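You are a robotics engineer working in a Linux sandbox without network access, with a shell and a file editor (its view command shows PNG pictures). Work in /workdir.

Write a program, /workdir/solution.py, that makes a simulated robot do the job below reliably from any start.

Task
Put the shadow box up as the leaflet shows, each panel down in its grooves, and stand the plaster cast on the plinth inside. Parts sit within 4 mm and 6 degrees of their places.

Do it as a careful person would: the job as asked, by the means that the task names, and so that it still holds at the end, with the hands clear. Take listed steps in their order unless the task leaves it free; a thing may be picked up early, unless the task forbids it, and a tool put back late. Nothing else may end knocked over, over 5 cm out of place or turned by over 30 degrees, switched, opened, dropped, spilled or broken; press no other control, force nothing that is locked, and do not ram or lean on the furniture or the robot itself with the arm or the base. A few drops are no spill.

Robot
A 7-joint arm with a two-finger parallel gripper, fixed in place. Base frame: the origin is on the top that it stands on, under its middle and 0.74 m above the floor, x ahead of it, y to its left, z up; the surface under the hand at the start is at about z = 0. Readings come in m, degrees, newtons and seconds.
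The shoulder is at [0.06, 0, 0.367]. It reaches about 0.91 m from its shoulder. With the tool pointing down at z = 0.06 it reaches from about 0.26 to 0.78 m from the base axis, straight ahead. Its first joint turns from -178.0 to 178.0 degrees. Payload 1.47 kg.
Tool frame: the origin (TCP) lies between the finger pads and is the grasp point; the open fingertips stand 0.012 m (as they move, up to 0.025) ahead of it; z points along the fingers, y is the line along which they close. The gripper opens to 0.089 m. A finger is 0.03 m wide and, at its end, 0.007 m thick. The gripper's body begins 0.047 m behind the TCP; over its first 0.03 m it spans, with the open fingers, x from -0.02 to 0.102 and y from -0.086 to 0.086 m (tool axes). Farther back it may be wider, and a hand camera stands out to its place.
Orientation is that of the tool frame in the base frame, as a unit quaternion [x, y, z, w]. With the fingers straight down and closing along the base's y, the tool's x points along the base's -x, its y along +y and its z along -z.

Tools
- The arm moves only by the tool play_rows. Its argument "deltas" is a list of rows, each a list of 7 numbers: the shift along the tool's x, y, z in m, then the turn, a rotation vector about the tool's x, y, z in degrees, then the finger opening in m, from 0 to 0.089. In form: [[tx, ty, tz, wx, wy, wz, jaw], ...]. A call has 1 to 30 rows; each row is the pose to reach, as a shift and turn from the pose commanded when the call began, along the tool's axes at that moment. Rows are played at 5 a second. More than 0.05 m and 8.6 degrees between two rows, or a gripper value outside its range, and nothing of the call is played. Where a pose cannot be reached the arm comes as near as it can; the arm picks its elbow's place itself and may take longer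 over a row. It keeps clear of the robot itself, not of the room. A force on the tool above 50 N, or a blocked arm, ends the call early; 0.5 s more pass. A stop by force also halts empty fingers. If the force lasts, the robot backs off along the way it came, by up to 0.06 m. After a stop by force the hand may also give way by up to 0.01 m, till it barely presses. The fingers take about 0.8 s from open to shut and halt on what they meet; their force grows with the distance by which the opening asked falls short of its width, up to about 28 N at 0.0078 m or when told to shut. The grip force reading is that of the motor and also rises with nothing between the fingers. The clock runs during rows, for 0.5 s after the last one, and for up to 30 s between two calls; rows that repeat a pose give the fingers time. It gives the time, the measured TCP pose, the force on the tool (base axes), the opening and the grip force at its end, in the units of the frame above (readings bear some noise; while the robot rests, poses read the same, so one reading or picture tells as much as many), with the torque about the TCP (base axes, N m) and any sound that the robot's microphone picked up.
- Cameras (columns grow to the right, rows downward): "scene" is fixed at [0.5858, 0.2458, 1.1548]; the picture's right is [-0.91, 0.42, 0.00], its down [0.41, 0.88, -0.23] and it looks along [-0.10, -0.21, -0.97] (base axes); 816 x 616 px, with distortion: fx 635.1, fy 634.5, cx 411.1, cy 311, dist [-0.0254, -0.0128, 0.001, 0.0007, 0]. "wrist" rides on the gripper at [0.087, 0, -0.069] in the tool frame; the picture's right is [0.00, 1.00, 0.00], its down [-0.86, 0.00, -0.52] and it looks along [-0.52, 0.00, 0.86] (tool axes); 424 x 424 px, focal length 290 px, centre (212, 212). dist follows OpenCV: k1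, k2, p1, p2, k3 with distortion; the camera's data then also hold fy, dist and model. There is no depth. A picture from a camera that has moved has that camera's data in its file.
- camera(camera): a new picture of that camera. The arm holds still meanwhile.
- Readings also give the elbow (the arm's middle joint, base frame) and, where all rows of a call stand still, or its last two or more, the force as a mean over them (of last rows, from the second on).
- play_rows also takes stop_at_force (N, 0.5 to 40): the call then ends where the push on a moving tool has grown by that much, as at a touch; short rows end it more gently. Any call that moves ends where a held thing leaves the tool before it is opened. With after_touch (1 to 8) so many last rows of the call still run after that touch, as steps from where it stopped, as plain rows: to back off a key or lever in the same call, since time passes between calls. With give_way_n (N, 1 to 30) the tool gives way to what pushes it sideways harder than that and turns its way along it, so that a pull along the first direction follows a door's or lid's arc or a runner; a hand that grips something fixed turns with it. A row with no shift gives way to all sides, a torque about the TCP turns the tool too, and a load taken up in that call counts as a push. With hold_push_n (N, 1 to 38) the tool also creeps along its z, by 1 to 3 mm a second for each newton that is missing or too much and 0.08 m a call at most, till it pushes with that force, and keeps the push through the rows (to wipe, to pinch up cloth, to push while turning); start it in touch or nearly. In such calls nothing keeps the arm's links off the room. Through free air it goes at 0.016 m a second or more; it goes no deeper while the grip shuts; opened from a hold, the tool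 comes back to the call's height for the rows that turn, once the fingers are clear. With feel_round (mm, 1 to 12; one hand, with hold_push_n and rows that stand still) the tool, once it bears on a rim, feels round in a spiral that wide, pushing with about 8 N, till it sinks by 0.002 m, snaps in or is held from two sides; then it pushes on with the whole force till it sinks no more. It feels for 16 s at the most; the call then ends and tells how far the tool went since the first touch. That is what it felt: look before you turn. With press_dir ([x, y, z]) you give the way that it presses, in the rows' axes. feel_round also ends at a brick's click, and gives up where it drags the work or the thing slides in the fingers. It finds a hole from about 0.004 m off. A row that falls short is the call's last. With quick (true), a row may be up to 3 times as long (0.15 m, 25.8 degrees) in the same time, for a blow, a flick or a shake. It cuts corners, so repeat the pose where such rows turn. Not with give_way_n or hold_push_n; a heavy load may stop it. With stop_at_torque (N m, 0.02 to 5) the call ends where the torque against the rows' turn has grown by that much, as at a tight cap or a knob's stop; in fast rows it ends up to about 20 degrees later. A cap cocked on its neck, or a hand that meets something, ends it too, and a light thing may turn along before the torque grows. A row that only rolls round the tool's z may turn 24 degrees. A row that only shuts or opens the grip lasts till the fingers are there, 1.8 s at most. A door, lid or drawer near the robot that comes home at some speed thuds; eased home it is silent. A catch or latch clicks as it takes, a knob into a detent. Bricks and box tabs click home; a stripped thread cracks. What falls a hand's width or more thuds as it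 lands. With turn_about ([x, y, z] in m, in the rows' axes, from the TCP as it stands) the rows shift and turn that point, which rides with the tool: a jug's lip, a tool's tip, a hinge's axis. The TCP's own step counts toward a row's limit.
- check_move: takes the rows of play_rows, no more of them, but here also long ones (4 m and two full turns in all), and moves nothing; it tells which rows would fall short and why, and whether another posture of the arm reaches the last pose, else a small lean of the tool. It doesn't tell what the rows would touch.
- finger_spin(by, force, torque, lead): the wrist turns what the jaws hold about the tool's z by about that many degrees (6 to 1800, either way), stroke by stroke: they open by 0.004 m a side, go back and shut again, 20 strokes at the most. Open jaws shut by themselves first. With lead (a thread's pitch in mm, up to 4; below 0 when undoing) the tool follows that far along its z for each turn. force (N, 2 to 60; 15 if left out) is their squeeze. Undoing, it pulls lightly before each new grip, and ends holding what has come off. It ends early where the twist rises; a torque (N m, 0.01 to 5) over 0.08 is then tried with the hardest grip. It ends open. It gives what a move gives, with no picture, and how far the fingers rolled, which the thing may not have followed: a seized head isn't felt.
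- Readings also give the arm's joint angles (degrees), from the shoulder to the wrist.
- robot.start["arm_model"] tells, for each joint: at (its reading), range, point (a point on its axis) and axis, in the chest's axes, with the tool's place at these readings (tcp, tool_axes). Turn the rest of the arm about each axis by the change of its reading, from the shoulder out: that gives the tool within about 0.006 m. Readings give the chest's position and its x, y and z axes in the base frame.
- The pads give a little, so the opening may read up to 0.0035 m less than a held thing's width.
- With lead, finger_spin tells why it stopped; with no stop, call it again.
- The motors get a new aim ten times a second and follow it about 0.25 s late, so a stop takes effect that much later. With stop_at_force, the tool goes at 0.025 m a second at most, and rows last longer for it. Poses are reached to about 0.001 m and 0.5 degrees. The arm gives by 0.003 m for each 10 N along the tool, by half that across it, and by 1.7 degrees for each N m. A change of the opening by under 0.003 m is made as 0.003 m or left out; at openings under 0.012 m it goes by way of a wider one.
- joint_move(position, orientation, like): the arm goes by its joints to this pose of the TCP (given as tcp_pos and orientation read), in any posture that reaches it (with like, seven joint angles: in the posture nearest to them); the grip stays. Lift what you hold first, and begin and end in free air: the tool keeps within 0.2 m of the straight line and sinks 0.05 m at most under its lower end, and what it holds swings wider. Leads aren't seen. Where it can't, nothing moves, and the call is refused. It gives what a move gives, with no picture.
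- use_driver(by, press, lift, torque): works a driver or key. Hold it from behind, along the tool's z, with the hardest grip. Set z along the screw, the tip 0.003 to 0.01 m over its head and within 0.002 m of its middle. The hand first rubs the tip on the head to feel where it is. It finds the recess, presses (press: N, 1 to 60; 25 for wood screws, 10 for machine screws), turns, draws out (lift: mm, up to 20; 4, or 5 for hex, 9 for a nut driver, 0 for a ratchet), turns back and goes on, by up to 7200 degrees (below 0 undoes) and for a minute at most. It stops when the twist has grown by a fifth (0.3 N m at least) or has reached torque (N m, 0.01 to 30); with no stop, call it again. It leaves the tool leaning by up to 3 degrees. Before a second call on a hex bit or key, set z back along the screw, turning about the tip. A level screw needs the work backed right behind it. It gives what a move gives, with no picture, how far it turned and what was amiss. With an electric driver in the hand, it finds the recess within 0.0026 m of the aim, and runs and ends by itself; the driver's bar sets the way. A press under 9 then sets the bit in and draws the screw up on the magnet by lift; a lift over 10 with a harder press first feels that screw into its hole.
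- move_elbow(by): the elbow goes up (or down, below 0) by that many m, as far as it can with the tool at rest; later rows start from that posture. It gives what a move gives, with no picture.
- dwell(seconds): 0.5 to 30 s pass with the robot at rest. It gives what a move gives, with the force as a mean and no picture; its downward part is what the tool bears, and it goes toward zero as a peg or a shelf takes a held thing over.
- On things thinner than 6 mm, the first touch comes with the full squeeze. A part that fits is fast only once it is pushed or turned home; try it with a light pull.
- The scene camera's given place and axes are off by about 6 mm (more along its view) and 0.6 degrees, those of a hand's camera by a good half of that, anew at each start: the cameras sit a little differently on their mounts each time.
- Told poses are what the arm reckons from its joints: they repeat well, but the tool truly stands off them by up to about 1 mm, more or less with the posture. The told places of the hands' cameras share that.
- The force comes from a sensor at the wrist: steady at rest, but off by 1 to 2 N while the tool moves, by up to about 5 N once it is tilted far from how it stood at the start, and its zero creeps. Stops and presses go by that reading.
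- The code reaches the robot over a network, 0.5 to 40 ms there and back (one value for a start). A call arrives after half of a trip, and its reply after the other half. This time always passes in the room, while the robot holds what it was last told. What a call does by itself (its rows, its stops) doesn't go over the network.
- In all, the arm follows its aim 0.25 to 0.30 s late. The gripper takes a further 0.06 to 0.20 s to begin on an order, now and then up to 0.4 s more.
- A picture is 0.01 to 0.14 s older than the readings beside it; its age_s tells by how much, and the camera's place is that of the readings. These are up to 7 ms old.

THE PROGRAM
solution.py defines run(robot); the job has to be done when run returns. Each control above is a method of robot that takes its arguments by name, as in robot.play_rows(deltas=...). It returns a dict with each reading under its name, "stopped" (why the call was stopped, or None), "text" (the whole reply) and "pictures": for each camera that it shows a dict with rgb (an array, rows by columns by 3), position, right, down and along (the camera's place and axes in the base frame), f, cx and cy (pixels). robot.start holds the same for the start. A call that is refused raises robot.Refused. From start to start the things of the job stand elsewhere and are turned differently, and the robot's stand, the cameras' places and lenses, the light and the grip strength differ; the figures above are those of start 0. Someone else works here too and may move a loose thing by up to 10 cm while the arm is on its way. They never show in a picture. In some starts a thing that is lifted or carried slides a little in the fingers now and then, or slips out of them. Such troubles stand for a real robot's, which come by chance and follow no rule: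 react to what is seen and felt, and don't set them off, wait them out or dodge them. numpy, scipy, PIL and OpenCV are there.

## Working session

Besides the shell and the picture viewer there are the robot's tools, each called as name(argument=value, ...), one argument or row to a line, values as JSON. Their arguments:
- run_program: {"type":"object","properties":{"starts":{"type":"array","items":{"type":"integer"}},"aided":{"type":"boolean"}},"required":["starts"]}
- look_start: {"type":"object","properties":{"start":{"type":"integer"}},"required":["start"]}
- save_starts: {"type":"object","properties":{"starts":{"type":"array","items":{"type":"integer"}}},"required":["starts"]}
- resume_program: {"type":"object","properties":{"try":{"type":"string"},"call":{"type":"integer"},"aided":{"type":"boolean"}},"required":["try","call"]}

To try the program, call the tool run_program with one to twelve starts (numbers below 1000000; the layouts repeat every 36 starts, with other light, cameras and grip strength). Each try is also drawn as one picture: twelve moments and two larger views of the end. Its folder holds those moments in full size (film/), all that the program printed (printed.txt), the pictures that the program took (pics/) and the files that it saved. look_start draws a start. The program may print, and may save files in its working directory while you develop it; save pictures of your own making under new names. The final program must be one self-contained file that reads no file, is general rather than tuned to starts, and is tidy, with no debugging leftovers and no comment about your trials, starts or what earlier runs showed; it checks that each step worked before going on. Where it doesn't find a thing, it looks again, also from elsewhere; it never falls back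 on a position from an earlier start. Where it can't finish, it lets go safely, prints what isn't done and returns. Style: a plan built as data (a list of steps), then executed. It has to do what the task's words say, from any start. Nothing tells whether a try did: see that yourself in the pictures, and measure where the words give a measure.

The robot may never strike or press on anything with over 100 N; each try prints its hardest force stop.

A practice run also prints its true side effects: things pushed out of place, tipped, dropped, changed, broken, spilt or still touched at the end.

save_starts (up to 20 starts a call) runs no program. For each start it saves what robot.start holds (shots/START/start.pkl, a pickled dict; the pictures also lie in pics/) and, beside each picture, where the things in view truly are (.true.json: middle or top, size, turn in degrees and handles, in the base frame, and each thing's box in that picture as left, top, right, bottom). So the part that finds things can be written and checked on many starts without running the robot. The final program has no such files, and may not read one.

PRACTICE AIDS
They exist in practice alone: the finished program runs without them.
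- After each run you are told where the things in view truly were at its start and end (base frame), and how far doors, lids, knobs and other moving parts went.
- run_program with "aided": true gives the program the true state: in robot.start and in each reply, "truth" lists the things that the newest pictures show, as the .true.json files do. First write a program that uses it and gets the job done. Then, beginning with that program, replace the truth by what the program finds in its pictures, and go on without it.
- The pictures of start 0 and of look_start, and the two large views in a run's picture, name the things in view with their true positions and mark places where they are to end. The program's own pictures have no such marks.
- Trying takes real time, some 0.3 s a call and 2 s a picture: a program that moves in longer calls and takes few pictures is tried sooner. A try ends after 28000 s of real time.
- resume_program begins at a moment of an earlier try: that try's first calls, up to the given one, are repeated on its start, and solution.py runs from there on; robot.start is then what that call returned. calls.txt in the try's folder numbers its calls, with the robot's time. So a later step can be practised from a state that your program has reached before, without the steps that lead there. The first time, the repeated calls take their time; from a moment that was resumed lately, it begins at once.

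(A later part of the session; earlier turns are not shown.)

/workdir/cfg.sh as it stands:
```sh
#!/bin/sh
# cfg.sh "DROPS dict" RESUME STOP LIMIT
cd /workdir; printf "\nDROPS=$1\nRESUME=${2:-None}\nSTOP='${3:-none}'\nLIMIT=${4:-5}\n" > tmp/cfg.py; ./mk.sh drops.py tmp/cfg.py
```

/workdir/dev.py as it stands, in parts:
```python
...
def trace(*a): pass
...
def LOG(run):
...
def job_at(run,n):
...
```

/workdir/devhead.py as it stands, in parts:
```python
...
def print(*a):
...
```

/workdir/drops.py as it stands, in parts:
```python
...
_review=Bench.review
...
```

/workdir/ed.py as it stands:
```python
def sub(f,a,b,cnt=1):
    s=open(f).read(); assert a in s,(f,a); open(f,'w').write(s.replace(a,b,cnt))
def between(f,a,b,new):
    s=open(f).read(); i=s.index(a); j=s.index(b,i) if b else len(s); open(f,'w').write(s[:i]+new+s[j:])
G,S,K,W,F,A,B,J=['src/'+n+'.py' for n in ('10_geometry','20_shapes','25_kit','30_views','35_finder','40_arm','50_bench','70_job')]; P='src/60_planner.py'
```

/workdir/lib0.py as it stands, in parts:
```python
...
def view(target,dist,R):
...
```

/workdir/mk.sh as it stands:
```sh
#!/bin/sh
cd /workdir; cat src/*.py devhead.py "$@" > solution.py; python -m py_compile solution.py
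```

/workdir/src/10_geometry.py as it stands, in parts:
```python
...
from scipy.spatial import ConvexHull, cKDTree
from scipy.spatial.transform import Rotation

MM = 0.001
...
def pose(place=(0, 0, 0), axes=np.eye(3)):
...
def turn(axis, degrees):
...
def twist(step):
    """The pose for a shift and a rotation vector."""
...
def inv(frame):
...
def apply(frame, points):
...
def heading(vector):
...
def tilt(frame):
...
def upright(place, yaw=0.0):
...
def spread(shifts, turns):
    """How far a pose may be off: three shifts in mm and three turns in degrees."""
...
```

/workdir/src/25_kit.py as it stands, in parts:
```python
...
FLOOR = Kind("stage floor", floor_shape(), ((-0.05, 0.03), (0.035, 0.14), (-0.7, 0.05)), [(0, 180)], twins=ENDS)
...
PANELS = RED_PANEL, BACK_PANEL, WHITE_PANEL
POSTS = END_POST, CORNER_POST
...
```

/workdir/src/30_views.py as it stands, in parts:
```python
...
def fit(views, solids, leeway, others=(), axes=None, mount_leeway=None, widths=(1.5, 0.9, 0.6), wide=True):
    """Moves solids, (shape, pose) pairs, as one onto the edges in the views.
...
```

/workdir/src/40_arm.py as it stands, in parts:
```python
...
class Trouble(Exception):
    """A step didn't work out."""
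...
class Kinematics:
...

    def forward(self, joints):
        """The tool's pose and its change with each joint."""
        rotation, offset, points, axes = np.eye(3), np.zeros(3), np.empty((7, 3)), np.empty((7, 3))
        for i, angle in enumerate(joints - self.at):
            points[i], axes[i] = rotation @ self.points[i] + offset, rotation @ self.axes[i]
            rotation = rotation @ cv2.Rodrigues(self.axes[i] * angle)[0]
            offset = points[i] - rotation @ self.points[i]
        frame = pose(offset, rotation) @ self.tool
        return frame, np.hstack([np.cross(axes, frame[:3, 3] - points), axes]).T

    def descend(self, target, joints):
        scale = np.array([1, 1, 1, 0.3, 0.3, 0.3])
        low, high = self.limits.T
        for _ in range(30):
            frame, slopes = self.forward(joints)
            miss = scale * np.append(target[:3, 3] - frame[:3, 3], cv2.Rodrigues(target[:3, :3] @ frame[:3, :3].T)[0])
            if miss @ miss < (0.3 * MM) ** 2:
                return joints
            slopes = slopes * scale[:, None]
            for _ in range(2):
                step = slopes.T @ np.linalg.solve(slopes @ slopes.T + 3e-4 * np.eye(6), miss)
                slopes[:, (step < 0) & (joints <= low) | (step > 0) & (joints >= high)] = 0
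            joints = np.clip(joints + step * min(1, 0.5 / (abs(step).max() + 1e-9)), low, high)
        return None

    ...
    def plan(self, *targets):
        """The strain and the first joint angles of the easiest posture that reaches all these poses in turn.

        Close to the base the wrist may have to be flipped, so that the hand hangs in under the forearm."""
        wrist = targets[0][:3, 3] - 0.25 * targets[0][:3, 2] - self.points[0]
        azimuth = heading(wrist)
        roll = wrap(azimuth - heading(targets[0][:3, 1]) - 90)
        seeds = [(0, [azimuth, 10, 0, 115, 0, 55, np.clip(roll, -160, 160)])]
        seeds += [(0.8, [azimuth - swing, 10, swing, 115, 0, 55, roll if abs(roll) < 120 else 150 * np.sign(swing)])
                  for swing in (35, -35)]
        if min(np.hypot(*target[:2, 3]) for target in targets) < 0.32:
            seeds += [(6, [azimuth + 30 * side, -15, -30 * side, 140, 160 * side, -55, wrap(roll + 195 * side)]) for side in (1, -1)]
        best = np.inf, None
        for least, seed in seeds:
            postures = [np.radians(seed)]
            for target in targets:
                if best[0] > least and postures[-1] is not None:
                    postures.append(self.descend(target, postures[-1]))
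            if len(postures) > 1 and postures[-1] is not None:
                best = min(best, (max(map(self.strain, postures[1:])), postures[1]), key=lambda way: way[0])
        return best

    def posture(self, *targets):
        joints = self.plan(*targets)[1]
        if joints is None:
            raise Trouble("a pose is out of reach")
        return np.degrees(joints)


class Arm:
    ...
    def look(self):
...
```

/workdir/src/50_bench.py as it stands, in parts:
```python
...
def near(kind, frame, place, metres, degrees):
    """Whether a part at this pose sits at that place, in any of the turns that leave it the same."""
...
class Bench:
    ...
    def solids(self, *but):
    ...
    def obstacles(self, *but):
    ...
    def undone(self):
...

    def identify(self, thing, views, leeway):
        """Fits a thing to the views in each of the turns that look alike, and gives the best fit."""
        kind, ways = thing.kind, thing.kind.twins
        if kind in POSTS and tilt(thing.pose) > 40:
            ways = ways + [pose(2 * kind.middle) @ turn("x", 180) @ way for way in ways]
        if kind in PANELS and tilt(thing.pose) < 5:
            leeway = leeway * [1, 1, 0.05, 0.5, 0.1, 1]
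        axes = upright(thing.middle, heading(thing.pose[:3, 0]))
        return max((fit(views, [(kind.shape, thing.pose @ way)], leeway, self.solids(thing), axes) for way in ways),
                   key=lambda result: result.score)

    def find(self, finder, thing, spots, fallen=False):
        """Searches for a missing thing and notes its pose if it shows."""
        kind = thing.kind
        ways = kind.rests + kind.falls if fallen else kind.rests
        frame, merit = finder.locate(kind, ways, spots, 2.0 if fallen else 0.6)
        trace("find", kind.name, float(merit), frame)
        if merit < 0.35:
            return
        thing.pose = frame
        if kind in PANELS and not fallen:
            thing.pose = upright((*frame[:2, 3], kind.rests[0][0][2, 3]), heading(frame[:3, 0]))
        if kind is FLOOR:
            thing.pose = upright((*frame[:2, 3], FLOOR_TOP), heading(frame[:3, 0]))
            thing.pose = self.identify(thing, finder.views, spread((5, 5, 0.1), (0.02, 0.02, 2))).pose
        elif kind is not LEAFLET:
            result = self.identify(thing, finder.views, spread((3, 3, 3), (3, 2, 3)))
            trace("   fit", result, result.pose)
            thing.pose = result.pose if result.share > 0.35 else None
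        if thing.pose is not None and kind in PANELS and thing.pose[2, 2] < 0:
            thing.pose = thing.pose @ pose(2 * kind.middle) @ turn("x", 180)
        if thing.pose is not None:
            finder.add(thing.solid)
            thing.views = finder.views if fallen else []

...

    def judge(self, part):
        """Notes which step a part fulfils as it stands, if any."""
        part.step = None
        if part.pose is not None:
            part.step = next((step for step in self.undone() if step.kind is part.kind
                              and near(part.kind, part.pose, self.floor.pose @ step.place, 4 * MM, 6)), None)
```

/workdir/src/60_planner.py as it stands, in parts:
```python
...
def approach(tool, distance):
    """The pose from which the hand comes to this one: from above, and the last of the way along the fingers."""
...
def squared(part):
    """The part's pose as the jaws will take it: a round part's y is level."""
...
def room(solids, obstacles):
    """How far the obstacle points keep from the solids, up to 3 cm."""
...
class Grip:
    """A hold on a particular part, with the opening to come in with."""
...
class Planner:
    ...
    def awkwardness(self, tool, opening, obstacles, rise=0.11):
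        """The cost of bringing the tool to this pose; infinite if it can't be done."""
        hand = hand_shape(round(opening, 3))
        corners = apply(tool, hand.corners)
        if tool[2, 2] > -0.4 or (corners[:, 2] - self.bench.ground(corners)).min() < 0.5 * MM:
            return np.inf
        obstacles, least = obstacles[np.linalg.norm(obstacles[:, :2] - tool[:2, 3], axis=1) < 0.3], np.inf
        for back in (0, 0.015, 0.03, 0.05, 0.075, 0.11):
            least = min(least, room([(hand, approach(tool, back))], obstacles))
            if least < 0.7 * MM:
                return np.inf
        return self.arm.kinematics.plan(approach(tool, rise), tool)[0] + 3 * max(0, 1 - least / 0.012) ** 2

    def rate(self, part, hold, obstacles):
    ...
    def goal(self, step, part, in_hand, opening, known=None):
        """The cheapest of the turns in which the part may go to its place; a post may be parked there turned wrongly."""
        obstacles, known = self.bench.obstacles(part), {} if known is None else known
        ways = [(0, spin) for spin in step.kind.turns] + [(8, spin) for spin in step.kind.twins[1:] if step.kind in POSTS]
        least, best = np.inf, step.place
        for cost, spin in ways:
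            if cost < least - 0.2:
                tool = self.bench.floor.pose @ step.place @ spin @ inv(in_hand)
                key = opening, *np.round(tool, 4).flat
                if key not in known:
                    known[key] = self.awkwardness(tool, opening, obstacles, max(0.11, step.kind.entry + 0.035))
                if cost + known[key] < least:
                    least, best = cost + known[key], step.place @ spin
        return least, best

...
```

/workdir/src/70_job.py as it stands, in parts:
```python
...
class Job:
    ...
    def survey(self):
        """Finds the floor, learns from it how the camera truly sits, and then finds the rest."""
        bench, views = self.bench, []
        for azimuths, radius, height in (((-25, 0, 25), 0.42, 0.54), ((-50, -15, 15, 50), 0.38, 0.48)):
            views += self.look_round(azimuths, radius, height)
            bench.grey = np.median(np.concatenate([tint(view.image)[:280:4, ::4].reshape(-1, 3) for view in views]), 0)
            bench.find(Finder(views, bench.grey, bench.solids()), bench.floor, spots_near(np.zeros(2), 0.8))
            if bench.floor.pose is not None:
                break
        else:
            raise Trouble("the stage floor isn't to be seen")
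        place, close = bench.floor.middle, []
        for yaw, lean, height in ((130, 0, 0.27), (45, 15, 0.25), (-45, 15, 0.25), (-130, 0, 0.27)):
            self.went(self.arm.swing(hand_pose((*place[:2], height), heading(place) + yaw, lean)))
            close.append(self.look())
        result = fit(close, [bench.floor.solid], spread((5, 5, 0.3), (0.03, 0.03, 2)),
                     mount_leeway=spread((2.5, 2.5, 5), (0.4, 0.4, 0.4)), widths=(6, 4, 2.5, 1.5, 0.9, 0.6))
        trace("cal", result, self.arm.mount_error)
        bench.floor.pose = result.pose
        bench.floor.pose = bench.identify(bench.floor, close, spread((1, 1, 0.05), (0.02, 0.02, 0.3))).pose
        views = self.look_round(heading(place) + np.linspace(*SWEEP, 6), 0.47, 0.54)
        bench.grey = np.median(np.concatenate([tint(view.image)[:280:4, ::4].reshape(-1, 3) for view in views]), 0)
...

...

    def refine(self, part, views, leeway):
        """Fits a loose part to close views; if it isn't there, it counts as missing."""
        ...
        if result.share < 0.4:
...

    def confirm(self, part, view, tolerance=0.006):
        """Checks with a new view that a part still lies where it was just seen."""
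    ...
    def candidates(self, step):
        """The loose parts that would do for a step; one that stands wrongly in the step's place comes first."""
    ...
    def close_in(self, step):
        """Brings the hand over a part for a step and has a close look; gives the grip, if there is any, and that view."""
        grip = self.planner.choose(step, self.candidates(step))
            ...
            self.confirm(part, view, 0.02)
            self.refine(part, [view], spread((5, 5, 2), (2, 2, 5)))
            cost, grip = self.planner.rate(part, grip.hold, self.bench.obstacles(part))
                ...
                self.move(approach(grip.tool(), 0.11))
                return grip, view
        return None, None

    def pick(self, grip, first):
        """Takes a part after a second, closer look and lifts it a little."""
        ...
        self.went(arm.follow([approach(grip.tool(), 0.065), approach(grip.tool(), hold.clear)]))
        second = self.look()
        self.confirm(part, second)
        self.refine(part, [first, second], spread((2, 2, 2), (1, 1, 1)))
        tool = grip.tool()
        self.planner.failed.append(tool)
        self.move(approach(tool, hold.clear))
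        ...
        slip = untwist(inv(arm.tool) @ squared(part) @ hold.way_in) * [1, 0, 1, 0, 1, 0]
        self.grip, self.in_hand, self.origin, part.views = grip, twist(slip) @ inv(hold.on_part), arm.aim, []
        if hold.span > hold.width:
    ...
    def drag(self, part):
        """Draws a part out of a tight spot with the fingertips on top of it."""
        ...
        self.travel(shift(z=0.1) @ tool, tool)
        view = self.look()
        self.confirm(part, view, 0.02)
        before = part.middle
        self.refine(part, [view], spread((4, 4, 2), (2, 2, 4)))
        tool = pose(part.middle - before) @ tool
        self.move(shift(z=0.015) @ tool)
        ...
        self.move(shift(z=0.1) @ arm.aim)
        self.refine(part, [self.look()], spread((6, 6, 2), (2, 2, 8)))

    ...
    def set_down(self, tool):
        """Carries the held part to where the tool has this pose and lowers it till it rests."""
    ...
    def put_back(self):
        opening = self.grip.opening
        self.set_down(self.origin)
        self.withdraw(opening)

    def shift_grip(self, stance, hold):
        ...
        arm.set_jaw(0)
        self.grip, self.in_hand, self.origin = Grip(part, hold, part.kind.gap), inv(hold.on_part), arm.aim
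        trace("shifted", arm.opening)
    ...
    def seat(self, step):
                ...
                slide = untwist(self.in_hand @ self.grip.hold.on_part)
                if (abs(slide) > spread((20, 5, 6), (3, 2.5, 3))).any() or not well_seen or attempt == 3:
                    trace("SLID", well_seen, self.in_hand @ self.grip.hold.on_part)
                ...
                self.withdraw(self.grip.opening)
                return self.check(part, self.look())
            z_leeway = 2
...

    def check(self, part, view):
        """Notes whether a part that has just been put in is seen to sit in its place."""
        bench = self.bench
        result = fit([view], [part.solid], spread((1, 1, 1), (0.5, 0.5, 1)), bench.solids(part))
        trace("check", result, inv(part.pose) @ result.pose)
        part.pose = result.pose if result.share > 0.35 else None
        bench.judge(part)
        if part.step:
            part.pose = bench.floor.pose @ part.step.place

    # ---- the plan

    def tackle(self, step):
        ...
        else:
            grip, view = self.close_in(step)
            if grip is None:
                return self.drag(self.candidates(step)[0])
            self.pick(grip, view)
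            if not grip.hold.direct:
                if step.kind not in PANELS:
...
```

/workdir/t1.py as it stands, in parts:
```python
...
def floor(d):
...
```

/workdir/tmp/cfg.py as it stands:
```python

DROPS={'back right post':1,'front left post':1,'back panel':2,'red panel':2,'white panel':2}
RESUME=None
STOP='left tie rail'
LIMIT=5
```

```bash
cd /workdir; grep -E "t(49[0-9]|5[2-6][0-9]) " runs/028_start38/trace.txt | cut -c1-170; python - <<'E'
from dev import *
L=LOG((28,38))
for n2,k2,x2 in L:
    if 522<x2['time_s']<543:
            print(n2,x2['time_s'],np.array(x2['tcp_pos'])*1000,Rotation.from_quat(x2['orientation']).as_matrix()[:,2]*57.3,x2['force'],x2['wrist_torque'],x2['opening'],x2['gripper_force'],str(x2['stopped'])[:20])
E
```

```text
  t492 v66 grip: 0.0040 [0.3, 0.6, -0.3]
  t497 v67 TRUTH: back panel [-0.74 -1.11 -0.12] 0
  t497 v67 held: share 0.85 sup 130 [-0.06 0.27 -0.34 0.12 0.14 -0.14]
  t497 v67 slid: share 0.86 sup 131 [-0.02 0.27 -0.42 0.12 0.12 -0.14] 60 59
  t497 v67 built: share 0.75 sup 437 [-0. 0.02 0.01 -0.02 0.02 -0.04]
  t520 v69 down: [  0.14   0.77 152.16] [-0.4, 0.9, -0.8] True
  t522 v70 TRUTH: back panel [-0.52 -1.32  0.25] 0
  t522 v70 held: share 0.87 sup 126 [-0.36 -0.07 -0.04 -0.01 0.39 0.06]
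  t522 v70 slid: share 0.88 sup 126 [-0.07 -0.05 -0.77 -0.02 0.19 0.04] 61 59
  t522 v70 SLID: True [-0. 0.24 -0.05 0.06 -0.73 -0.14]
  t522 v70 berth: 1.3261 [319.07 -60.79 149. 0. 0. 120. ] 162
  t532 v70 set down: [-0.69 -0.05  0.44]
  t537 v70 shifted: 0.0040
  t542 v71 TRUTH: back panel [ 1.04 -1.21  3.75] 4
  t542 v71 held: share 0.81 sup 133 [-1.04 0.27 -0.01 0.06 2.87 -0.16]
  t542 v71 slid: share 0.86 sup 135 [-0.96 0.24 0.68 0.08 3.79 -0.14] 62 55
  t542 v71 SLID: True [-1.04 0.27 0. 0.06 2.87 -0.16]
  t542 v71 berth: 1.2951 [319. -61.5 149. 0. 0. 120. ] 162
  t550 v71 set down: [-0.86 -0.03  9.79]
  t555 v71 shifted: 0.0040
  t560 v72 TRUTH: back panel [ 3.86 -1.07 -0.32] 0
  t560 v72 held: share 0.87 sup 129 [ 5.14 0.24 -0.01 0.09 -0.18 -0.14]
  t560 v72 slid: share 0.87 sup 130 [ 5.24 0.24 -0.25 0.09 -0.23 -0.14] 62 61
  t560 v72 built: share 0.75 sup 433 [ 0.17 0.16 0.01 -0.02 0.01 -0.04]
  t565 v72 down: [  0.78  -0.39 155.68] [-0.2, 0.5, -0.8] False
  t567 v72 down: [  0.     0.38 148.06] [-0.3, 0.4, -1.1] True
  t569 v73 TRUTH: back panel [-0.6  -0.75  1.83] 1
  t569 v73 held: share 0.82 sup 126 [ 0.35 0.06 0.03 -0.07 -1.62 -0.07]
  t569 v73 slid: share 0.88 sup 128 [ 0.31 0. 2.02 -0.04 -0.62 -0.02] 62 53
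  t569 v73 built: share 0.74 sup 424 [ 0.12 0.06 0. -0.02 0.01 -0.07]
play_rows 522.3 [439.2  40.1 324.8] [  0.77  -1.09 -57.28] [-0.3, 0.4, -1.0] [-0.09, -0.06, 0.0] 0.004 24.9 None
play_rows 528.2 [ 343.1 -101.8  178.8] [  0.   -0.  -57.3] [-0.1, 0.6, -0.9] [-0.12, -0.02, 0.0] 0.004 24.8 None
play_rows 531.6 [ 343.5 -102.1  119.4] [ -0.06  -0.1  -57.3 ] [-0.6, 0.2, 0.9] [-0.17, -0.05, -0.02] 0.004 25.0 stopped in row 15: t
play_rows 533.0 [ 343.6 -102.1  119.4] [ -0.06  -0.1  -57.3 ] [-0.2, 0.4, -0.2] [-0.06, -0.02, 0.0] 0.0161 0.1 None
play_rows 533.9 [ 343.7 -101.7  129. ] [ -0.06  -0.1  -57.3 ] [-0.2, 0.5, -0.3] [-0.08, -0.01, 0.0] 0.0161 0.2 None
play_rows 534.7 [ 343.  -101.7  119.3] [ -0.06  -0.1  -57.3 ] [-0.3, 0.5, -0.2] [-0.07, -0.04, 0.0] 0.0161 0.1 None
play_rows 535.4 [ 343.  -101.7  119.2] [ -0.06  -0.1  -57.3 ] [-0.3, 0.4, -0.3] [-0.06, -0.03, 0.0] 0.0161 0.0 None
play_rows 536.7 [ 342.8 -101.6  119.2] [ -0.06  -0.1  -57.3 ] [-1.0, 0.2, 0.4] [-0.23, -0.26, 0.01] 0.004 24.7 None
play_rows 538.1 [ 343.2 -101.7  149. ] [ -0.01  -0.26 -57.3 ] [-0.1, 0.4, -1.0] [-0.09, -0.01, -0.01] 0.004 24.6 None
play_rows 541.8 [439.1  39.5 325.1] [  0.09   0.21 -57.3 ] [-0.4, 0.4, -0.9] [-0.08, -0.07, -0.01] 0.004 24.8 None
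```

```bash
cd /workdir; python - <<'E'
from ed import *
between(A,"    def forward(self, joints):","    def descend(",'''    def forward(self, joints):
        """The tool's pose, and a point and the direction of each joint's axis."""
        rotation, offset, points, axes = np.eye(3), np.zeros(3), np.empty((7, 3)), np.empty((7, 3))
        for i, angle in enumerate(joints - self.at):
            points[i], axes[i] = rotation @ self.points[i] + offset, rotation @ self.axes[i]
            rotation = rotation @ cv2.Rodrigues(self.axes[i] * angle)[0]
            offset = points[i] - rotation @ self.points[i]
        return pose(offset, rotation) @ self.tool, points, axes

    def forearm(self, joints):
        """Points along the middle of the forearm, from the wrist to the elbow."""
        _, points, axes = self.forward(joints)
        return np.r_[points[4] - np.arange(0, 0.3, 0.04)[:, None] * axes[4], points[3:4]]

''')
sub(A,'''            frame, slopes = self.forward(joints)
''','''            frame, points, axes = self.forward(joints)
''')
sub(A,"            slopes = slopes * scale[:, None]\n","            slopes = np.hstack([np.cross(axes, frame[:3, 3] - points), axes]).T * scale[:, None]\n")
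sub(A,"The strain and the first joint angles of","The strain and the joint angles of")
sub(A,"(max(map(self.strain, postures[1:])), postures[1])","(max(map(self.strain, postures[1:])), postures[1:])")
sub(A,'''        joints = self.plan(*targets)[1]
        if joints is None:
            raise Trouble("a pose is out of reach")
        return np.degrees(joints)''','''        postures = self.plan(*targets)[1]
        if postures is None:
            raise Trouble("a pose is out of reach")
        return np.degrees(postures[0])''')
sub(P,'''        obstacles, least = obstacles[np.linalg.norm(obstacles[:, :2] - tool[:2, 3], axis=1) < 0.3], np.inf
        for back in (0, 0.015, 0.03, 0.05, 0.075, 0.11):
            least = min(least, room([(hand, approach(tool, back))], obstacles))
            if least < 0.7 * MM:
                return np.inf
        return self.arm.kinematics.plan(approach(tool, rise), tool)[0] + 3 * max(0, 1 - least / 0.012) ** 2
''','''        nearby, least = obstacles[np.linalg.norm(obstacles[:, :2] - tool[:2, 3], axis=1) < 0.3], np.inf
        for back in (0, 0.015, 0.03, 0.05, 0.075, 0.11):
            least = min(least, room([(hand, approach(tool, back))], nearby))
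            if least < 0.7 * MM:
                return np.inf
        strain, postures = self.arm.kinematics.plan(approach(tool, rise), tool)
        if postures is None:
            return np.inf
        forearm = self.arm.kinematics.forearm(postures[-1])
        if min(forearm[:, 2].min(), cdist(forearm, obstacles[np.hypot(*obstacles[:, :2].T) > 0.1]).min()) < 0.075:
            return np.inf
        return strain + 3 * max(0, 1 - least / 0.012) ** 2
''')
sub(G,"from scipy.spatial.transform","from scipy.spatial.distance import cdist\nfrom scipy.spatial.transform")
sub(P,"[(8, spin) for spin in step.kind.twins[1:] if step.kind in POSTS]","[(8 if tilt(part.pose) < 40 else 2, spin) for spin in step.kind.twins[1:] if step.kind in POSTS]")
between(B,"    def identify(self","    def find(",'''    def identify(self, thing, views, leeway, ways):
        """Fits a thing to the views in each of these turns, which look alike, and gives the best fit."""
        if thing.kind in PANELS and tilt(thing.pose) < 5:
            leeway = leeway * [1, 1, 0.05, 0.5, 0.1, 1]
        axes = upright(thing.middle, heading(thing.pose[:3, 0]))
        return max((fit(views, [(thing.kind.shape, thing.pose @ way)], leeway, self.solids(thing), axes) for way in ways),
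                   key=lambda result: result.score)

''')
sub(B,"spread((5, 5, 0.1), (0.02, 0.02, 2))).pose","spread((5, 5, 0.1), (0.02, 0.02, 2)), kind.twins).pose")
sub(B,'''            result = self.identify(thing, finder.views, spread((3, 3, 3), (3, 2, 3)))
''','''            ends = [pose(2 * kind.middle) @ turn("x", 180) @ way for way in kind.twins if kind in POSTS and tilt(frame) > 40]
            result = self.identify(thing, finder.views, spread((3, 3, 3), (3, 2, 3)), kind.twins + ends)
''')
sub(J,"spread((1, 1, 0.05), (0.02, 0.02, 0.3))).pose","spread((1, 1, 0.05), (0.02, 0.02, 0.3)), FLOOR.twins).pose")
between(J,"    def refine(self","    def confirm(",'''    def refine(self, part, view, leeway, ways=(np.eye(4),)):
        """Fits a loose part to all its views, with a new one; if it isn't there, it counts as missing."""
        part.views = part.views + [view]
        result = self.bench.identify(part, part.views, leeway, ways)
        trace("pick", result, inv(part.pose) @ result.pose)
        if result.share < 0.4:
            part.pose = None
            raise Trouble(f"the {part.kind.name} isn't where it was")
        part.pose = result.pose

''')
sub(J,'''gives the grip, if there is any, and that view."""''','''gives the grip, if there is any."""''')
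sub(J,"self.refine(part, [view], spread((5, 5, 2), (2, 2, 5)))","self.refine(part, view, spread((5, 5, 2), (2, 2, 5)), part.kind.twins[:4 if tilt(part.pose) < 40 else 1])")
sub(J,"                return grip, view\n        return None, None","                return grip\n        return None")
sub(J,"def pick(self, grip, first):","def pick(self, grip):")
sub(J,'''        second = self.look()
        self.confirm(part, second)
        self.refine(part, [first, second], spread((2, 2, 2), (1, 1, 1)))
        tool = grip.tool()
''','''        view = self.look()
        self.confirm(part, view)
        self.refine(part, view, spread((2, 2, 2), (1, 1, 1)))
        tool, part.views = grip.tool(), []
''')
sub(J,"self.grip, self.in_hand, self.origin, part.views = grip, twist(slip) @ inv(hold.on_part), arm.aim, []","self.grip, self.in_hand, self.origin = grip, twist(slip) @ inv(hold.on_part), squared(part)")
sub(J,"self.refine(part, [view], spread((4, 4, 2), (2, 2, 4)))","self.refine(part, view, spread((4, 4, 2), (2, 2, 4)))")
sub(J,"self.refine(part, [self.look()], spread((6, 6, 2), (2, 2, 8)))","self.refine(part, self.look(), spread((6, 6, 2), (2, 2, 8)))")
sub(J,"        self.set_down(self.origin)\n","        self.set_down(self.origin @ inv(self.in_hand))\n")
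sub(J,"self.grip, self.in_hand, self.origin = Grip(part, hold, part.kind.gap), inv(hold.on_part), arm.aim","self.grip, self.in_hand = Grip(part, hold, part.kind.gap), inv(hold.on_part)")
sub(J,"spread((20, 5, 6), (3, 2.5, 3))","spread((20, 5, 7), (3, 5, 3))")
between(J,"    def check(self","    # ---- the plan",'''    def check(self, part, view):
        """Notes whether a part that has just been put in is seen to sit in its place; a post's grooves show only from above."""
        ways = part.kind.twins[:4 if part.kind in POSTS else 1]
        result = self.bench.identify(part, [view], spread((1, 1, 1), (0.5, 0.5, 1)), ways)
        trace("check", result, inv(part.pose) @ result.pose)
        part.pose = result.pose if result.share > 0.35 else None
        if part.kind not in POSTS or view.tool[2, 2] < -0.8:
            self.bench.judge(part)

''')
between(B,"    def judge(self",None,'''    def judge(self, part):
        """Notes which step a part fulfils as it stands, if any, and gives that step."""
        part.step = None
        if part.pose is not None:
            part.step = next((step for step in self.undone() if step.kind is part.kind
                              and near(part.kind, part.pose, self.floor.pose @ step.place, 4 * MM, 6)), None)
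        if part.step:
            part.pose, part.views = self.floor.pose @ part.step.place, []
        return part.step


''')
sub(J,'''            grip, view = self.close_in(step)
            if grip is None:
                return self.drag(self.candidates(step)[0])
            self.pick(grip, view)
''','''            grip = self.close_in(step)
            if grip is None:
                return self.drag(self.candidates(step)[0])
            if self.bench.judge(grip.part):
                return None
            self.pick(grip)
''')
E
./mk.sh; cat > tmp/a.py <<'E'
from dev import *
# twin identification from the check views
for run,ns in (((28,38),(27,46,37)),((25,81),None),((22,53),None),((25,60),None)):
    if ns is None:
        t=open('/workdir/runs/%03d_start%d/trace.txt'%run).read().split('== plinth')[0]
        ns=[int(l.split()[1][1:]) for l in t.split('\n') if ' check:' in l]
    for n in ns:
        j,v=job_at(run,n); b=j.bench
        p=min((p for p in b.parts if p.kind in POSTS and p.pose is not None),key=lambda p:np.linalg.norm(p.pose[:3,3]-apply(v.tool,[0,0,0.07])))
        print(run,n,p.kind.name,round(v.tool[2,2],2),[round(b.identify(p,[v],spread((1,1,1),(0.5,0.5,1)),[w]).score,1) for w in p.kind.twins])
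E
export OMP_NUM_THREADS=1 OPENBLAS_NUM_THREADS=1; python - < tmp/a.py
```

```text
(28, 38) 27 corner post -0.68 [np.float64(112.8), np.float64(113.1), np.float64(67.5), np.float64(67.2)]
(28, 38) 46 end post -0.72 [np.float64(64.1), np.float64(65.2), np.float64(21.1), np.float64(64.9)]
(28, 38) 37 end post -1.0 [np.float64(40.9), np.float64(36.0), np.float64(24.9), np.float64(37.0)]
(25, 81) 16 corner post -0.93 [np.float64(23.7), np.float64(15.5), np.float64(7.0), np.float64(14.7)]
(25, 81) 20 corner post -1.0 [np.float64(43.3), np.float64(29.8), np.float64(22.7), np.float64(36.1)]
(25, 81) 24 end post -1.0 [np.float64(42.7), np.float64(22.9), np.float64(36.8), np.float64(40.2)]
(25, 81) 29 end post -1.0 [np.float64(42.5), np.float64(37.5), np.float64(27.0), np.float64(37.9)]
(22, 53) 16 corner post -1.0 [np.float64(48.7), np.float64(29.5), np.float64(25.0), np.float64(43.4)]
(22, 53) 20 corner post -0.98 [np.float64(42.5), np.float64(34.3), np.float64(26.5), np.float64(34.7)]
(22, 53) 25 end post -1.0 [np.float64(45.6), np.float64(42.4), np.float64(28.0), np.float64(40.6)]
(22, 53) 30 end post -1.0 [np.float64(47.4), np.float64(27.5), np.float64(42.1), np.float64(44.8)]
(25, 60) 16 corner post -1.0 [np.float64(42.9), np.float64(27.4), np.float64(20.9), np.float64(36.7)]
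(25, 60) 20 corner post -0.87 [np.float64(24.7), np.float64(19.4), np.float64(12.2), np.float64(17.6)]
(25, 60) 25 end post -1.0 [np.float64(38.1), np.float64(35.9), np.float64(21.9), np.float64(33.9)]
(25, 60) 30 end post -0.86 [np.float64(31.4), np.float64(25.3), np.float64(25.4), np.float64(26.1)]
```

```bash
cd /workdir; python - <<'E'
from ed import *
between(J,"    def check(self","    # ---- the plan",'''    def check(self, part):
        """Notes whether a part that has just been put in is seen to sit in its place; a post's grooves show only from above."""
        self.refine(part, self.look(), spread((1, 1, 1), (0.5, 0.5, 1)), part.kind.twins[:4 if part.kind in POSTS else 1])
        if part.kind not in POSTS or self.arm.tool[2, 2] < -0.8:
            self.bench.judge(part)

''')
sub(J,"self.check(part, self.look())","self.check(part)")
sub(J,"        if result.share < 0.4:\n            part.pose = None","        if result.share < 0.35:\n            part.pose = None")
E
./cfg.sh "{'back right post':1,'front left post':1,'back panel':2,'red panel':2,'white panel':2}" None "left tie rail" 6
```

```text
(no output)
```

run_program(
  starts=[43,47,49],
  aided=true,
)

```text
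start 43: the program crashed; ended at 295 s after 182 calls; force stops 0; side effects: none; picture: runs/029_start43/film.png
truly, at the start (base frame, m): stage floor middle [0.422, -0.228, 0.014], turned -67.0 degrees; corner post middle [0.47, -0.644, 0.099], turned 97.0 degrees; corner post middle [0.341, -0.659, 0.099], turned 97.0 degrees; end post middle [0.406, -0.652, 0.099], turned 97.0 degrees; end post middle [0.277, -0.667, 0.099], turned 97.0 degrees; back panel middle [0.315, 0.158, 0.083], turned 180.0 degrees; side panel middle [0.315, 0.068, 0.083], turned 180.0 degrees; side panel middle [0.315, -0.022, 0.083], turned 180.0 degrees; tie rail middle [0.387, -0.598, 0.011], turned 20.0 degrees; tie rail middle [0.357, -0.538, 0.011], turned -173.0 degrees; roof shade middle [0.328, -0.465, 0.017], turned -173.0 degrees; turning plinth middle [0.519, 0.059, 0.016], turned -29.0 degrees; plaster cast middle [0.49, 0.179, 0.052], turned -123.0 degrees; leaflet middle [0.029, -0.452, 0.133], turned 91.0 degrees; parts board middle [0.339, -0.555, 0.011], turned 97.0 degrees
truly, at the end (base frame, m): stage floor middle [0.422, -0.228, 0.014], turned -67.0 degrees; corner post middle [0.531, -0.301, 0.096], turned -157.0 degrees; corner post middle [0.445, -0.099, 0.096], turned -68.0 degrees; end post middle [0.313, -0.155, 0.096], turned 113.0 degrees; end post middle [0.253, -0.19, 0.012], turned 31.0 degrees; back panel middle [0.315, 0.158, 0.083], turned 180.0 degrees; side panel middle [0.315, 0.068, 0.083], turned 180.0 degrees; side panel middle [0.315, -0.022, 0.083], turned 180.0 degrees; tie rail middle [0.387, -0.598, 0.011], turned 20.0 degrees; tie rail middle [0.357, -0.539, 0.011], turned -173.0 degrees; roof shade middle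 [0.328, -0.47, 0.017], turned -170.0 degrees; turning plinth middle [0.519, 0.059, 0.016], turned -29.0 degrees; plaster cast middle [0.49, 0.179, 0.052], turned -123.0 degrees; parts board middle [0.355, 0.07, 0.014], turned 90.0 degrees; leaflet middle [0.029, -0.452, 0.133], turned 91.0 degrees
DROP back right post 2 18 0.0
back right post: the corner post slipped out of the fingers
DROP front left post 17 23 0.0
front left post: the end post slipped out of the fingers
front right post: the arm was stopped: the arm fell short
front right post: the arm was stopped: the arm fell short
front right post: the arm was stopped: the arm fell short
front right post: the arm was stopped: the arm fell short
front right post: the arm was stopped: the arm fell short
front right post: the arm was stopped: the arm fell short
enough at front right post
Traceback (most recent call last):
  File "solution.py", line 1968, in run
    job.move(job.aloft(shift(z=0.04)@job.arm.aim))
    ~~~~~~~~^^^^^^^^^^^^^^^^^^^^^^^^^^^^^^^^^^^^^^
  File "solution.py", line 1478, in move
    self.went(self.arm.glide(target, speed))
    ~~~~~~~~~^^^^^^^^^^^^^^^^^^^^^^^^^^^^^^^
  File "solution.py", line 1475, in went
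    raise Trouble(f"the arm was stopped: {stopped}")
<run_path>.Trouble: the arm was stopped: the arm fell short

start 47: the program crashed; ended at 153 s after 88 calls; force stops 0; side effects: stage post0 is still touched; picture: runs/029_start47/film.png
truly, at the start (base frame, m): stage floor middle [0.449, 0.089, 0.014], turned -123.0 degrees; corner post middle [0.806, -0.102, 0.099], turned 140.0 degrees; corner post middle [0.722, -0.201, 0.099], turned 140.0 degrees; end post middle [0.764, -0.152, 0.099], turned 140.0 degrees; end post middle [0.681, -0.251, 0.099], turned 140.0 degrees; back panel middle [0.135, 0.348, 0.083], turned -142.0 degrees; side panel middle [0.191, 0.278, 0.083], turned -142.0 degrees; side panel middle [0.247, 0.207, 0.083], turned -142.0 degrees; tie rail middle [0.713, -0.099, 0.011], turned 41.0 degrees; tie rail middle [0.58, -0.167, 0.011], turned 44.0 degrees; roof shade middle [0.58, -0.069, 0.017], turned -130.0 degrees; turning plinth middle [0.399, 0.305, 0.017], turned 57.0 degrees; plaster cast middle [0.273, 0.34, 0.052], turned -56.0 degrees; leaflet middle [0.337, -0.355, 0.133], turned 120.0 degrees; parts board middle [0.649, -0.127, 0.011], turned 140.0 degrees
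truly, at the end (base frame, m): stage floor middle [0.449, 0.089, 0.014], turned -123.0 degrees; corner post middle [0.449, -0.03, 0.317], turned -12.0 degrees; corner post middle [0.569, 0.142, 0.096], turned -123.0 degrees; end post middle [0.764, -0.152, 0.099], turned 140.0 degrees; end post middle [0.681, -0.251, 0.099], turned 140.0 degrees; back panel middle [0.135, 0.348, 0.083], turned -142.0 degrees; side panel middle [0.191, 0.278, 0.083], turned -142.0 degrees; side panel middle [0.247, 0.207, 0.083], turned -142.0 degrees; tie rail middle [0.713, -0.099, 0.011], turned 41.0 degrees; tie rail middle [0.58, -0.167, 0.011], turned 44.0 degrees; roof shade middle [0.58, -0.069, 0.017], turned -130.0 degrees; turning plinth middle [0.399, 0.305, 0.017], turned 57.0 degrees; plaster cast middle [0.273, 0.34, 0.052], turned -56.0 degrees; parts board middle [0.649, -0.127, 0.011], turned 140.0 degrees; leaflet middle [0.337, -0.355, 0.133], turned 120.0 degrees
DROP back right post 15 23 0.0
back right post: the corner post slipped out of the fingers
back right post: the arm was stopped: the arm fell short
back right post: a move was refused (it found no way there; nothing moved)
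back right post: a move was refused (it found no way there; nothing moved)
back right post: a move was refused (it found no way there; nothing moved)
back right post: a move was refused (it found no way there; nothing moved)
enough at back right post
Traceback (most recent call last):
  File "solution.py", line 1968, in run
    job.move(job.aloft(shift(z=0.04)@job.arm.aim))
    ~~~~~~~~^^^^^^^^^^^^^^^^^^^^^^^^^^^^^^^^^^^^^^
  File "solution.py", line 1478, in move
    self.went(self.arm.glide(target, speed))
    ~~~~~~~~~^^^^^^^^^^^^^^^^^^^^^^^^^^^^^^^
  File "solution.py", line 1475, in went
    raise Trouble(f"the arm was stopped: {stopped}")
<run_path>.Trouble: the arm was stopped: the arm fell short

start 49: the program ran to its end; ended at 435 s after 292 calls; force stops 0; side effects: stage post2 is still touched; picture: runs/029_start49/film.png
truly, at the start (base frame, m): stage floor middle [0.439, 0.111, 0.014], turned 87.0 degrees; corner post middle [0.793, -0.144, 0.099], turned 130.0 degrees; corner post middle [0.693, -0.228, 0.099], turned 130.0 degrees; end post middle [0.743, -0.186, 0.099], turned 130.0 degrees; end post middle [0.643, -0.269, 0.099], turned 130.0 degrees; back panel middle [0.114, 0.343, 0.083], turned -134.0 degrees; side panel middle [0.179, 0.28, 0.083], turned -134.0 degrees; side panel middle [0.243, 0.217, 0.083], turned -134.0 degrees; tie rail middle [0.579, -0.245, 0.011], turned -133.0 degrees; tie rail middle [0.544, -0.212, 0.011], turned 41.0 degrees; roof shade middle [0.576, -0.072, 0.017], turned -140.0 degrees; turning plinth middle [0.378, 0.34, 0.017], turned 146.0 degrees; plaster cast middle [0.228, 0.443, 0.052], turned 59.0 degrees; parts board middle [0.634, -0.141, 0.011], turned 130.0 degrees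; leaflet middle [0.32, -0.316, 0.133], turned 140.0 degrees
truly, at the end (base frame, m): stage floor middle [0.439, 0.111, 0.014], turned 87.0 degrees; corner post middle [0.373, 0.224, 0.096], turned -3.0 degrees; corner post middle [0.361, 0.005, 0.096], turned 87.0 degrees; end post middle [0.503, -0.002, 0.32], turned -93.0 degrees; end post middle [0.463, 0.006, 0.03], turned -137.0 degrees; back panel middle [0.114, 0.343, 0.083], turned -134.0 degrees; side panel middle [0.179, 0.28, 0.083], turned -134.0 degrees; side panel middle [0.243, 0.217, 0.083], turned -134.0 degrees; tie rail middle [0.579, -0.245, 0.011], turned -133.0 degrees; tie rail middle [0.544, -0.212, 0.011], turned 41.0 degrees; roof shade middle [0.578, -0.074, 0.017], turned -138.0 degrees; turning plinth middle [0.378, 0.34, 0.017], turned 146.0 degrees; plaster cast middle [0.228, 0.443, 0.052], turned 59.0 degrees; parts board middle [0.634, -0.141, 0.011], turned 130.0 degrees
DROP back right post 3 25 0.0077
back right post: the corner post slipped out of the fingers
DROP front left post 16 22 0.0
front left post: the end post slipped out of the fingers
front left post: the end post doesn't go into its place
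front left post: the end post doesn't go into its place
front left post: the end post doesn't go into its place
enough at front left post
```

```bash
cd /workdir; cat > lg.py <<'E'
import sys
from dev import *
r=(int(sys.argv[1]),int(sys.argv[2])); a,b=float(sys.argv[3]),float(sys.argv[4])
for n2,k2,x2 in LOG(r):
    if a<=x2['time_s']<=b:
        print(n2[:5],x2['time_s'],np.array(x2['tcp_pos'])*1000//1,Rotation.from_quat(x2['orientation']).as_matrix()[:,2],np.array(x2['joint angles']).astype(int),x2['opening'],x2['force'],str(x2['stopped'])[:30],len(k2.get('deltas',[])))
E
cat > tf.sh <<'E'
#!/bin/sh
# tf.sh run start from-pattern [lines]
sed -n "/$3/,\$p" /workdir/runs/$(printf %03d $1)_start$2/trace.txt | grep -v "review\|built\|still\|held:\|^==" | cut -c1-150 | head -${4:-40}
E
cat > sm.py <<'E'
import cv2,glob,sys,numpy as np
ims=[]
for f in sorted(glob.glob('runs/%s/s*_review.png'%sys.argv[1])):
    im=cv2.imread(f); im=cv2.resize(im[60:616,60:760],None,fx=0.55,fy=0.55,interpolation=cv2.INTER_AREA); cv2.putText(im,f[9:-4],(5,15),0,0.5,(0,255,255),1); ims.append(im)
while len(ims)%4: ims.append(0*ims[0])
cv2.imwrite('tmp/m.png',np.vstack([np.hstack(ims[i:i+4]) for i in range(0,len(ims),4)]))
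E
chmod +x tf.sh; ./tf.sh 29 43 "== front right" 16; python lg.py 29 43 262 296; ./tf.sh 29 47 DROP 14; python lg.py 29 47 135 153;  ./tf.sh 29 49 "DROP front" 14; python sm.py '029*'
```

```text
  t260 v38 choose: 20.0397 [ 20.78 0. -18. 155.88 -0. -90. ] 0.0400 True
  t271 v38 REFUSED: [ 207.36 -115.42 264.48 139.4 -79.73 37.95]
front right post: the arm was stopped: the arm fell short
  t275 v38 choose: 20.0397 [ 20.78 0. -18. 155.88 -0. -90. ] 0.0400 True
  t277 v38 REFUSED: [ 207.36 -115.42 264.48 139.4 -79.73 37.95]
front right post: the arm was stopped: the arm fell short
  t279 v38 choose: 20.0397 [ 20.78 0. -18. 155.88 -0. -90. ] 0.0400 True
  t281 v38 REFUSED: [ 207.36 -115.42 264.48 139.4 -79.73 37.95]
front right post: the arm was stopped: the arm fell short
  t283 v38 choose: 20.0397 [ 20.78 0. -18. 155.88 -0. -90. ] 0.0400 True
  t285 v38 REFUSED: [ 207.36 -115.42 264.48 139.4 -79.73 37.95]
front right post: the arm was stopped: the arm fell short
  t287 v38 choose: 20.0397 [ 20.78 0. -18. 155.88 -0. -90. ] 0.0400 True
  t288 v38 REFUSED: [ 207.36 -115.42 264.48 139.4 -79.73 37.95]
front right post: the arm was stopped: the arm fell short
  t290 v38 choose: 20.0397 [ 20.78 0. -18. 155.88 -0. -90. ] 0.0400 True
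play_ 262.1 [ 306. -142.  269.] [ 0.08 -0.19 -0.98] [-31 -43   7 165  -3  48  43] 0.0605 [0.1, -0.2, -0.1] None 1
joint 263.8 [ 543. -225.  516.] [ 0.69 -0.34 -0.64] [-25 -20   0 130  -3  20  43] 0.0605 [0.3, -0.3, 0.1] None 0
joint 266.6 [ 542. -239.  528.] [ 0.65 -0.68 -0.34] [-25 -20   1 130 -86  20 -59] 0.0605 [0.3, -0.1, 0.2] None 0
joint 268.2 [571. -66. 554.] [ 0.95 -0.07 -0.31] [-23 -20  -1 129 -89 -19 -56] 0.0605 [0.4, 0.0, 0.2] None 0
joint 271.0 [ 466. -161.  401.] [ 0.72 -0.27 -0.64] [ -24  -20    0  130 -170  -20 -160] 0.0605 [0.3, -0.2, 0.3] None 0
play_ 274.4 [ 209. -114.  267.] [ 0.27 -0.44 -0.86] [ -45  -55   21  166 -176  -39 -150] 0.0605 [0.0, -0.2, 0.2] None 13
play_ 275.2 [ 210. -115.  243.] [ 0.27 -0.44 -0.86] [ -45  -53   24  169 -174  -34 -149] 0.0605 [0.0, -0.1, 0.2] None 4
play_ 276.9 [ 210. -114.  265.] [ 0.27 -0.44 -0.86] [ -45  -55   21  166 -175  -39 -151] 0.0605 [0.0, -0.1, 0.2] None 1
play_ 278.1 [ 208. -114.  265.] [ 0.26 -0.44 -0.86] [ -45  -55   22  166 -175  -39 -151] 0.0605 [0.0, 0.0, 0.1] None 2
play_ 278.9 [ 208. -113.  245.] [ 0.26 -0.44 -0.86] [ -45  -53   24  169 -174  -35 -150] 0.0605 [0.1, 0.0, 0.3] None 4
play_ 280.8 [ 209. -114.  265.] [ 0.26 -0.44 -0.86] [ -45  -55   22  166 -175  -39 -150] 0.0605 [0.0, -0.3, -0.1] None 1
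play_ 282.0 [ 208. -114.  265.] [ 0.26 -0.44 -0.86] [ -45  -55   22  166 -175  -39 -150] 0.0605 [0.0, -0.2, 0.1] None 2
play_ 282.8 [ 208. -114.  246.] [ 0.26 -0.44 -0.86] [ -45  -53   24  169 -174  -35 -150] 0.0605 [0.0, -0.1, 0.2] None 4
play_ 284.6 [ 208. -114.  263.] [ 0.26 -0.44 -0.86] [ -45  -55   22  167 -175  -39 -151] 0.0605 [0.1, 0.0, 0.0] None 1
play_ 285.8 [ 206. -113.  263.] [ 0.26 -0.44 -0.86] [ -45  -55   21  167 -175  -39 -152] 0.0605 [-0.1, -0.2, 0.1] None 2
play_ 286.6 [ 207. -114.  246.] [ 0.26 -0.44 -0.86] [ -45  -54   24  169 -174  -36 -151] 0.0605 [-0.1, 0.0, 0.2] None 4
play_ 288.5 [ 206. -114.  263.] [ 0.26 -0.44 -0.86] [ -45  -55   21  167 -175  -39 -151] 0.0605 [0.0, -0.1, 0.1] None 1
play_ 289.7 [ 206. -114.  263.] [ 0.26 -0.44 -0.86] [ -45  -55   21  167 -175  -39 -151] 0.0605 [-0.1, -0.2, 0.1] None 2
play_ 290.4 [ 207. -114.  247.] [ 0.26 -0.44 -0.86] [ -45  -54   23  169 -174  -36 -150] 0.0605 [-0.1, -0.1, 0.3] None 4
play_ 291.9 [ 206. -114.  263.] [ 0.26 -0.44 -0.86] [ -44  -55   21  167 -176  -39 -150] 0.0605 [0.0, -0.2, -0.1] None 1
play_ 293.1 [ 206. -114.  263.] [ 0.26 -0.44 -0.86] [ -44  -55   21  167 -176  -39 -150] 0.0605 [0.0, -0.2, 0.1] None 2
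play_ 293.8 [ 206. -114.  246.] [ 0.26 -0.44 -0.86] [ -45  -54   23  169 -175  -36 -150] 0.0605 [0.1, -0.2, 0.2] None 4
play_ 294.8 [ 206. -113.  263.] [ 0.26 -0.44 -0.86] [ -45  -56   21  167 -175  -39 -151] 0.0605 [-0.1, -0.2, -0.1] None 1
DROP back right post 15 23 0.0
  t117 v18 LOST: time_s: 116.6; tcp_pos: [0.5448, -0.059, 0.1995]; orientation: [0.869, 0.457, 0.169, -0.086]; force: [-0.4, -0.5, -0.3]; mean force: 
back right post: the corner post slipped out of the fingers
  t123 v21 find: corner post 0.5804 [591.51 -53.05 39.73 76.84 34.48 44.69]
  t123 v21    fit: share 0.78 sup 129 [475.79 40.35 28.31 49.2 -97.03 -97.66]
  t123 v21 choose: 11.2065 [ 0. 20.78 -18. 90.73 -90.73 52.38] 0.0400 True
  t132 v22 pick: share 0.67 sup 209 [-0.09 1.13 0.32 -0.66 0.11 3.44]
  t134 v23 pick: share 0.68 sup 315 [ 0.22 0.79 0.73 0.3 0.24 -0.71]
  t139 v23 grip: 0.0241 [-0.3, 0.1, -0.2]
  t149 v23 SHORT: time_s: 148.9; tcp_pos: [0.4506, -0.0362, 0.1957]; orientation: [0.942, -0.092, 0.32, 0.031]; force: [-0.5, -0.3, -0.9]; wrist_torqu
back right post: the arm was stopped: the arm fell short
back right post: a move was refused (it found no way there; nothing moved)
back right post: a move was refused (it found no way there; nothing moved)
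back right post: a move was refused (it found no way there; nothing moved)
play_ 135.5 [471.  41.  85.] [ 0.4  -0.31 -0.86] [ 10  18  -1 142 -97  21 -39] 0.0396 [-0.4, 0.0, -0.1] None 1
play_ 137.9 [487.  29.  51.] [ 0.4  -0.31 -0.86] [   8   27   -2  136 -106   20  -31] 0.0396 [-0.4, 0.1, 0.1] None 9
play_ 139.2 [487.  29.  50.] [ 0.4  -0.31 -0.86] [   8   27   -2  136 -106   20  -31] 0.0241 [-0.3, 0.1, -0.2] None 2
play_ 140.6 [487.  29.  81.] [ 0.4  -0.31 -0.86] [  8  21  -2 139 -98  19 -40] 0.0241 [-0.5, -0.2, -0.8] None 4
play_ 146.4 [462. -18. 178.] [ 0.08 -0.28 -0.96] [  52   37  -59  112 -157  -43 -120] 0.0241 [-0.5, 0.2, -1.3] None 23
play_ 148.9 [450. -37. 195.] [ 0.6  -0.12 -0.79] [ 117    7 -121  146 -176    0 -173] 0.0241 [-0.5, -0.3, -0.9] None 21
play_ 150.2 [450. -34. 291.] [ 0.6  -0.13 -0.79] [ 150   16 -154  139 -175  -18 -174] 0.0241 [-0.2, 0.0, -0.6] None 5
play_ 151.7 [450. -31. 374.] [ 0.6  -0.13 -0.79] [ 151   20 -158  129 -174  -32 -176] 0.0241 [-0.3, 0.1, -1.2] None 3
play_ 152.9 [451. -31. 374.] [ 0.6  -0.13 -0.79] [ 151   20 -158  129 -174  -32 -176] 0.0241 [-0.3, 0.0, -0.9] None 1
DROP front left post 16 22 0.0
  t229 v34 LOST: time_s: 229.2; tcp_pos: [0.5186, -0.0298, 0.1941]; orientation: [0.989, -0.15, -0.003, -0.001]; force: [0.0, -0.8, 0.0]; mean force: 
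front left post: the end post slipped out of the fingers
  t235 v37 find: end post 1.6629 [515.05 -47.37 31.36 85.62 35.65 33.11]
  t235 v37    fit: share 0.84 sup 127 [ 412.56 58.53 30.91 40.05 -102.73 -100.78]
  t235 v37 choose: 0.7353 [ 0. 0. -20. -0. -168. -0.] 0.0400 True
  t246 v38 pick: share 0.92 sup 68 [-1.87 1.18 -1.72 -0.18 -0.02 -1.19]
  t248 v39 pick: share 0.86 sup 156 [-0.05 0.07 -0.2 -0.04 -0.1 -0.04]
  t253 v39 grip: 0.0240 [-0.4, -0.5, 0.0]
  t260 v40 TRUTH: end post [-6.49 -0.76 18.49] 3
  t260 v40 slid: share 0.81 sup 98 [-8.77 0.87 17.91 0.47 2.5 -0.21] 40 3
  t263 v40 down: [-0.03  0.15 23.84] [-0.1, -0.7, 0.2] True
  t265 v41 TRUTH: end post [-0.01 -0.71 -0.4 ] 0
  t265 v41 slid: share 0.76 sup 104 [ 0.25 0.08 -0.22 0.04 -0.06 0.27] 37 39
```

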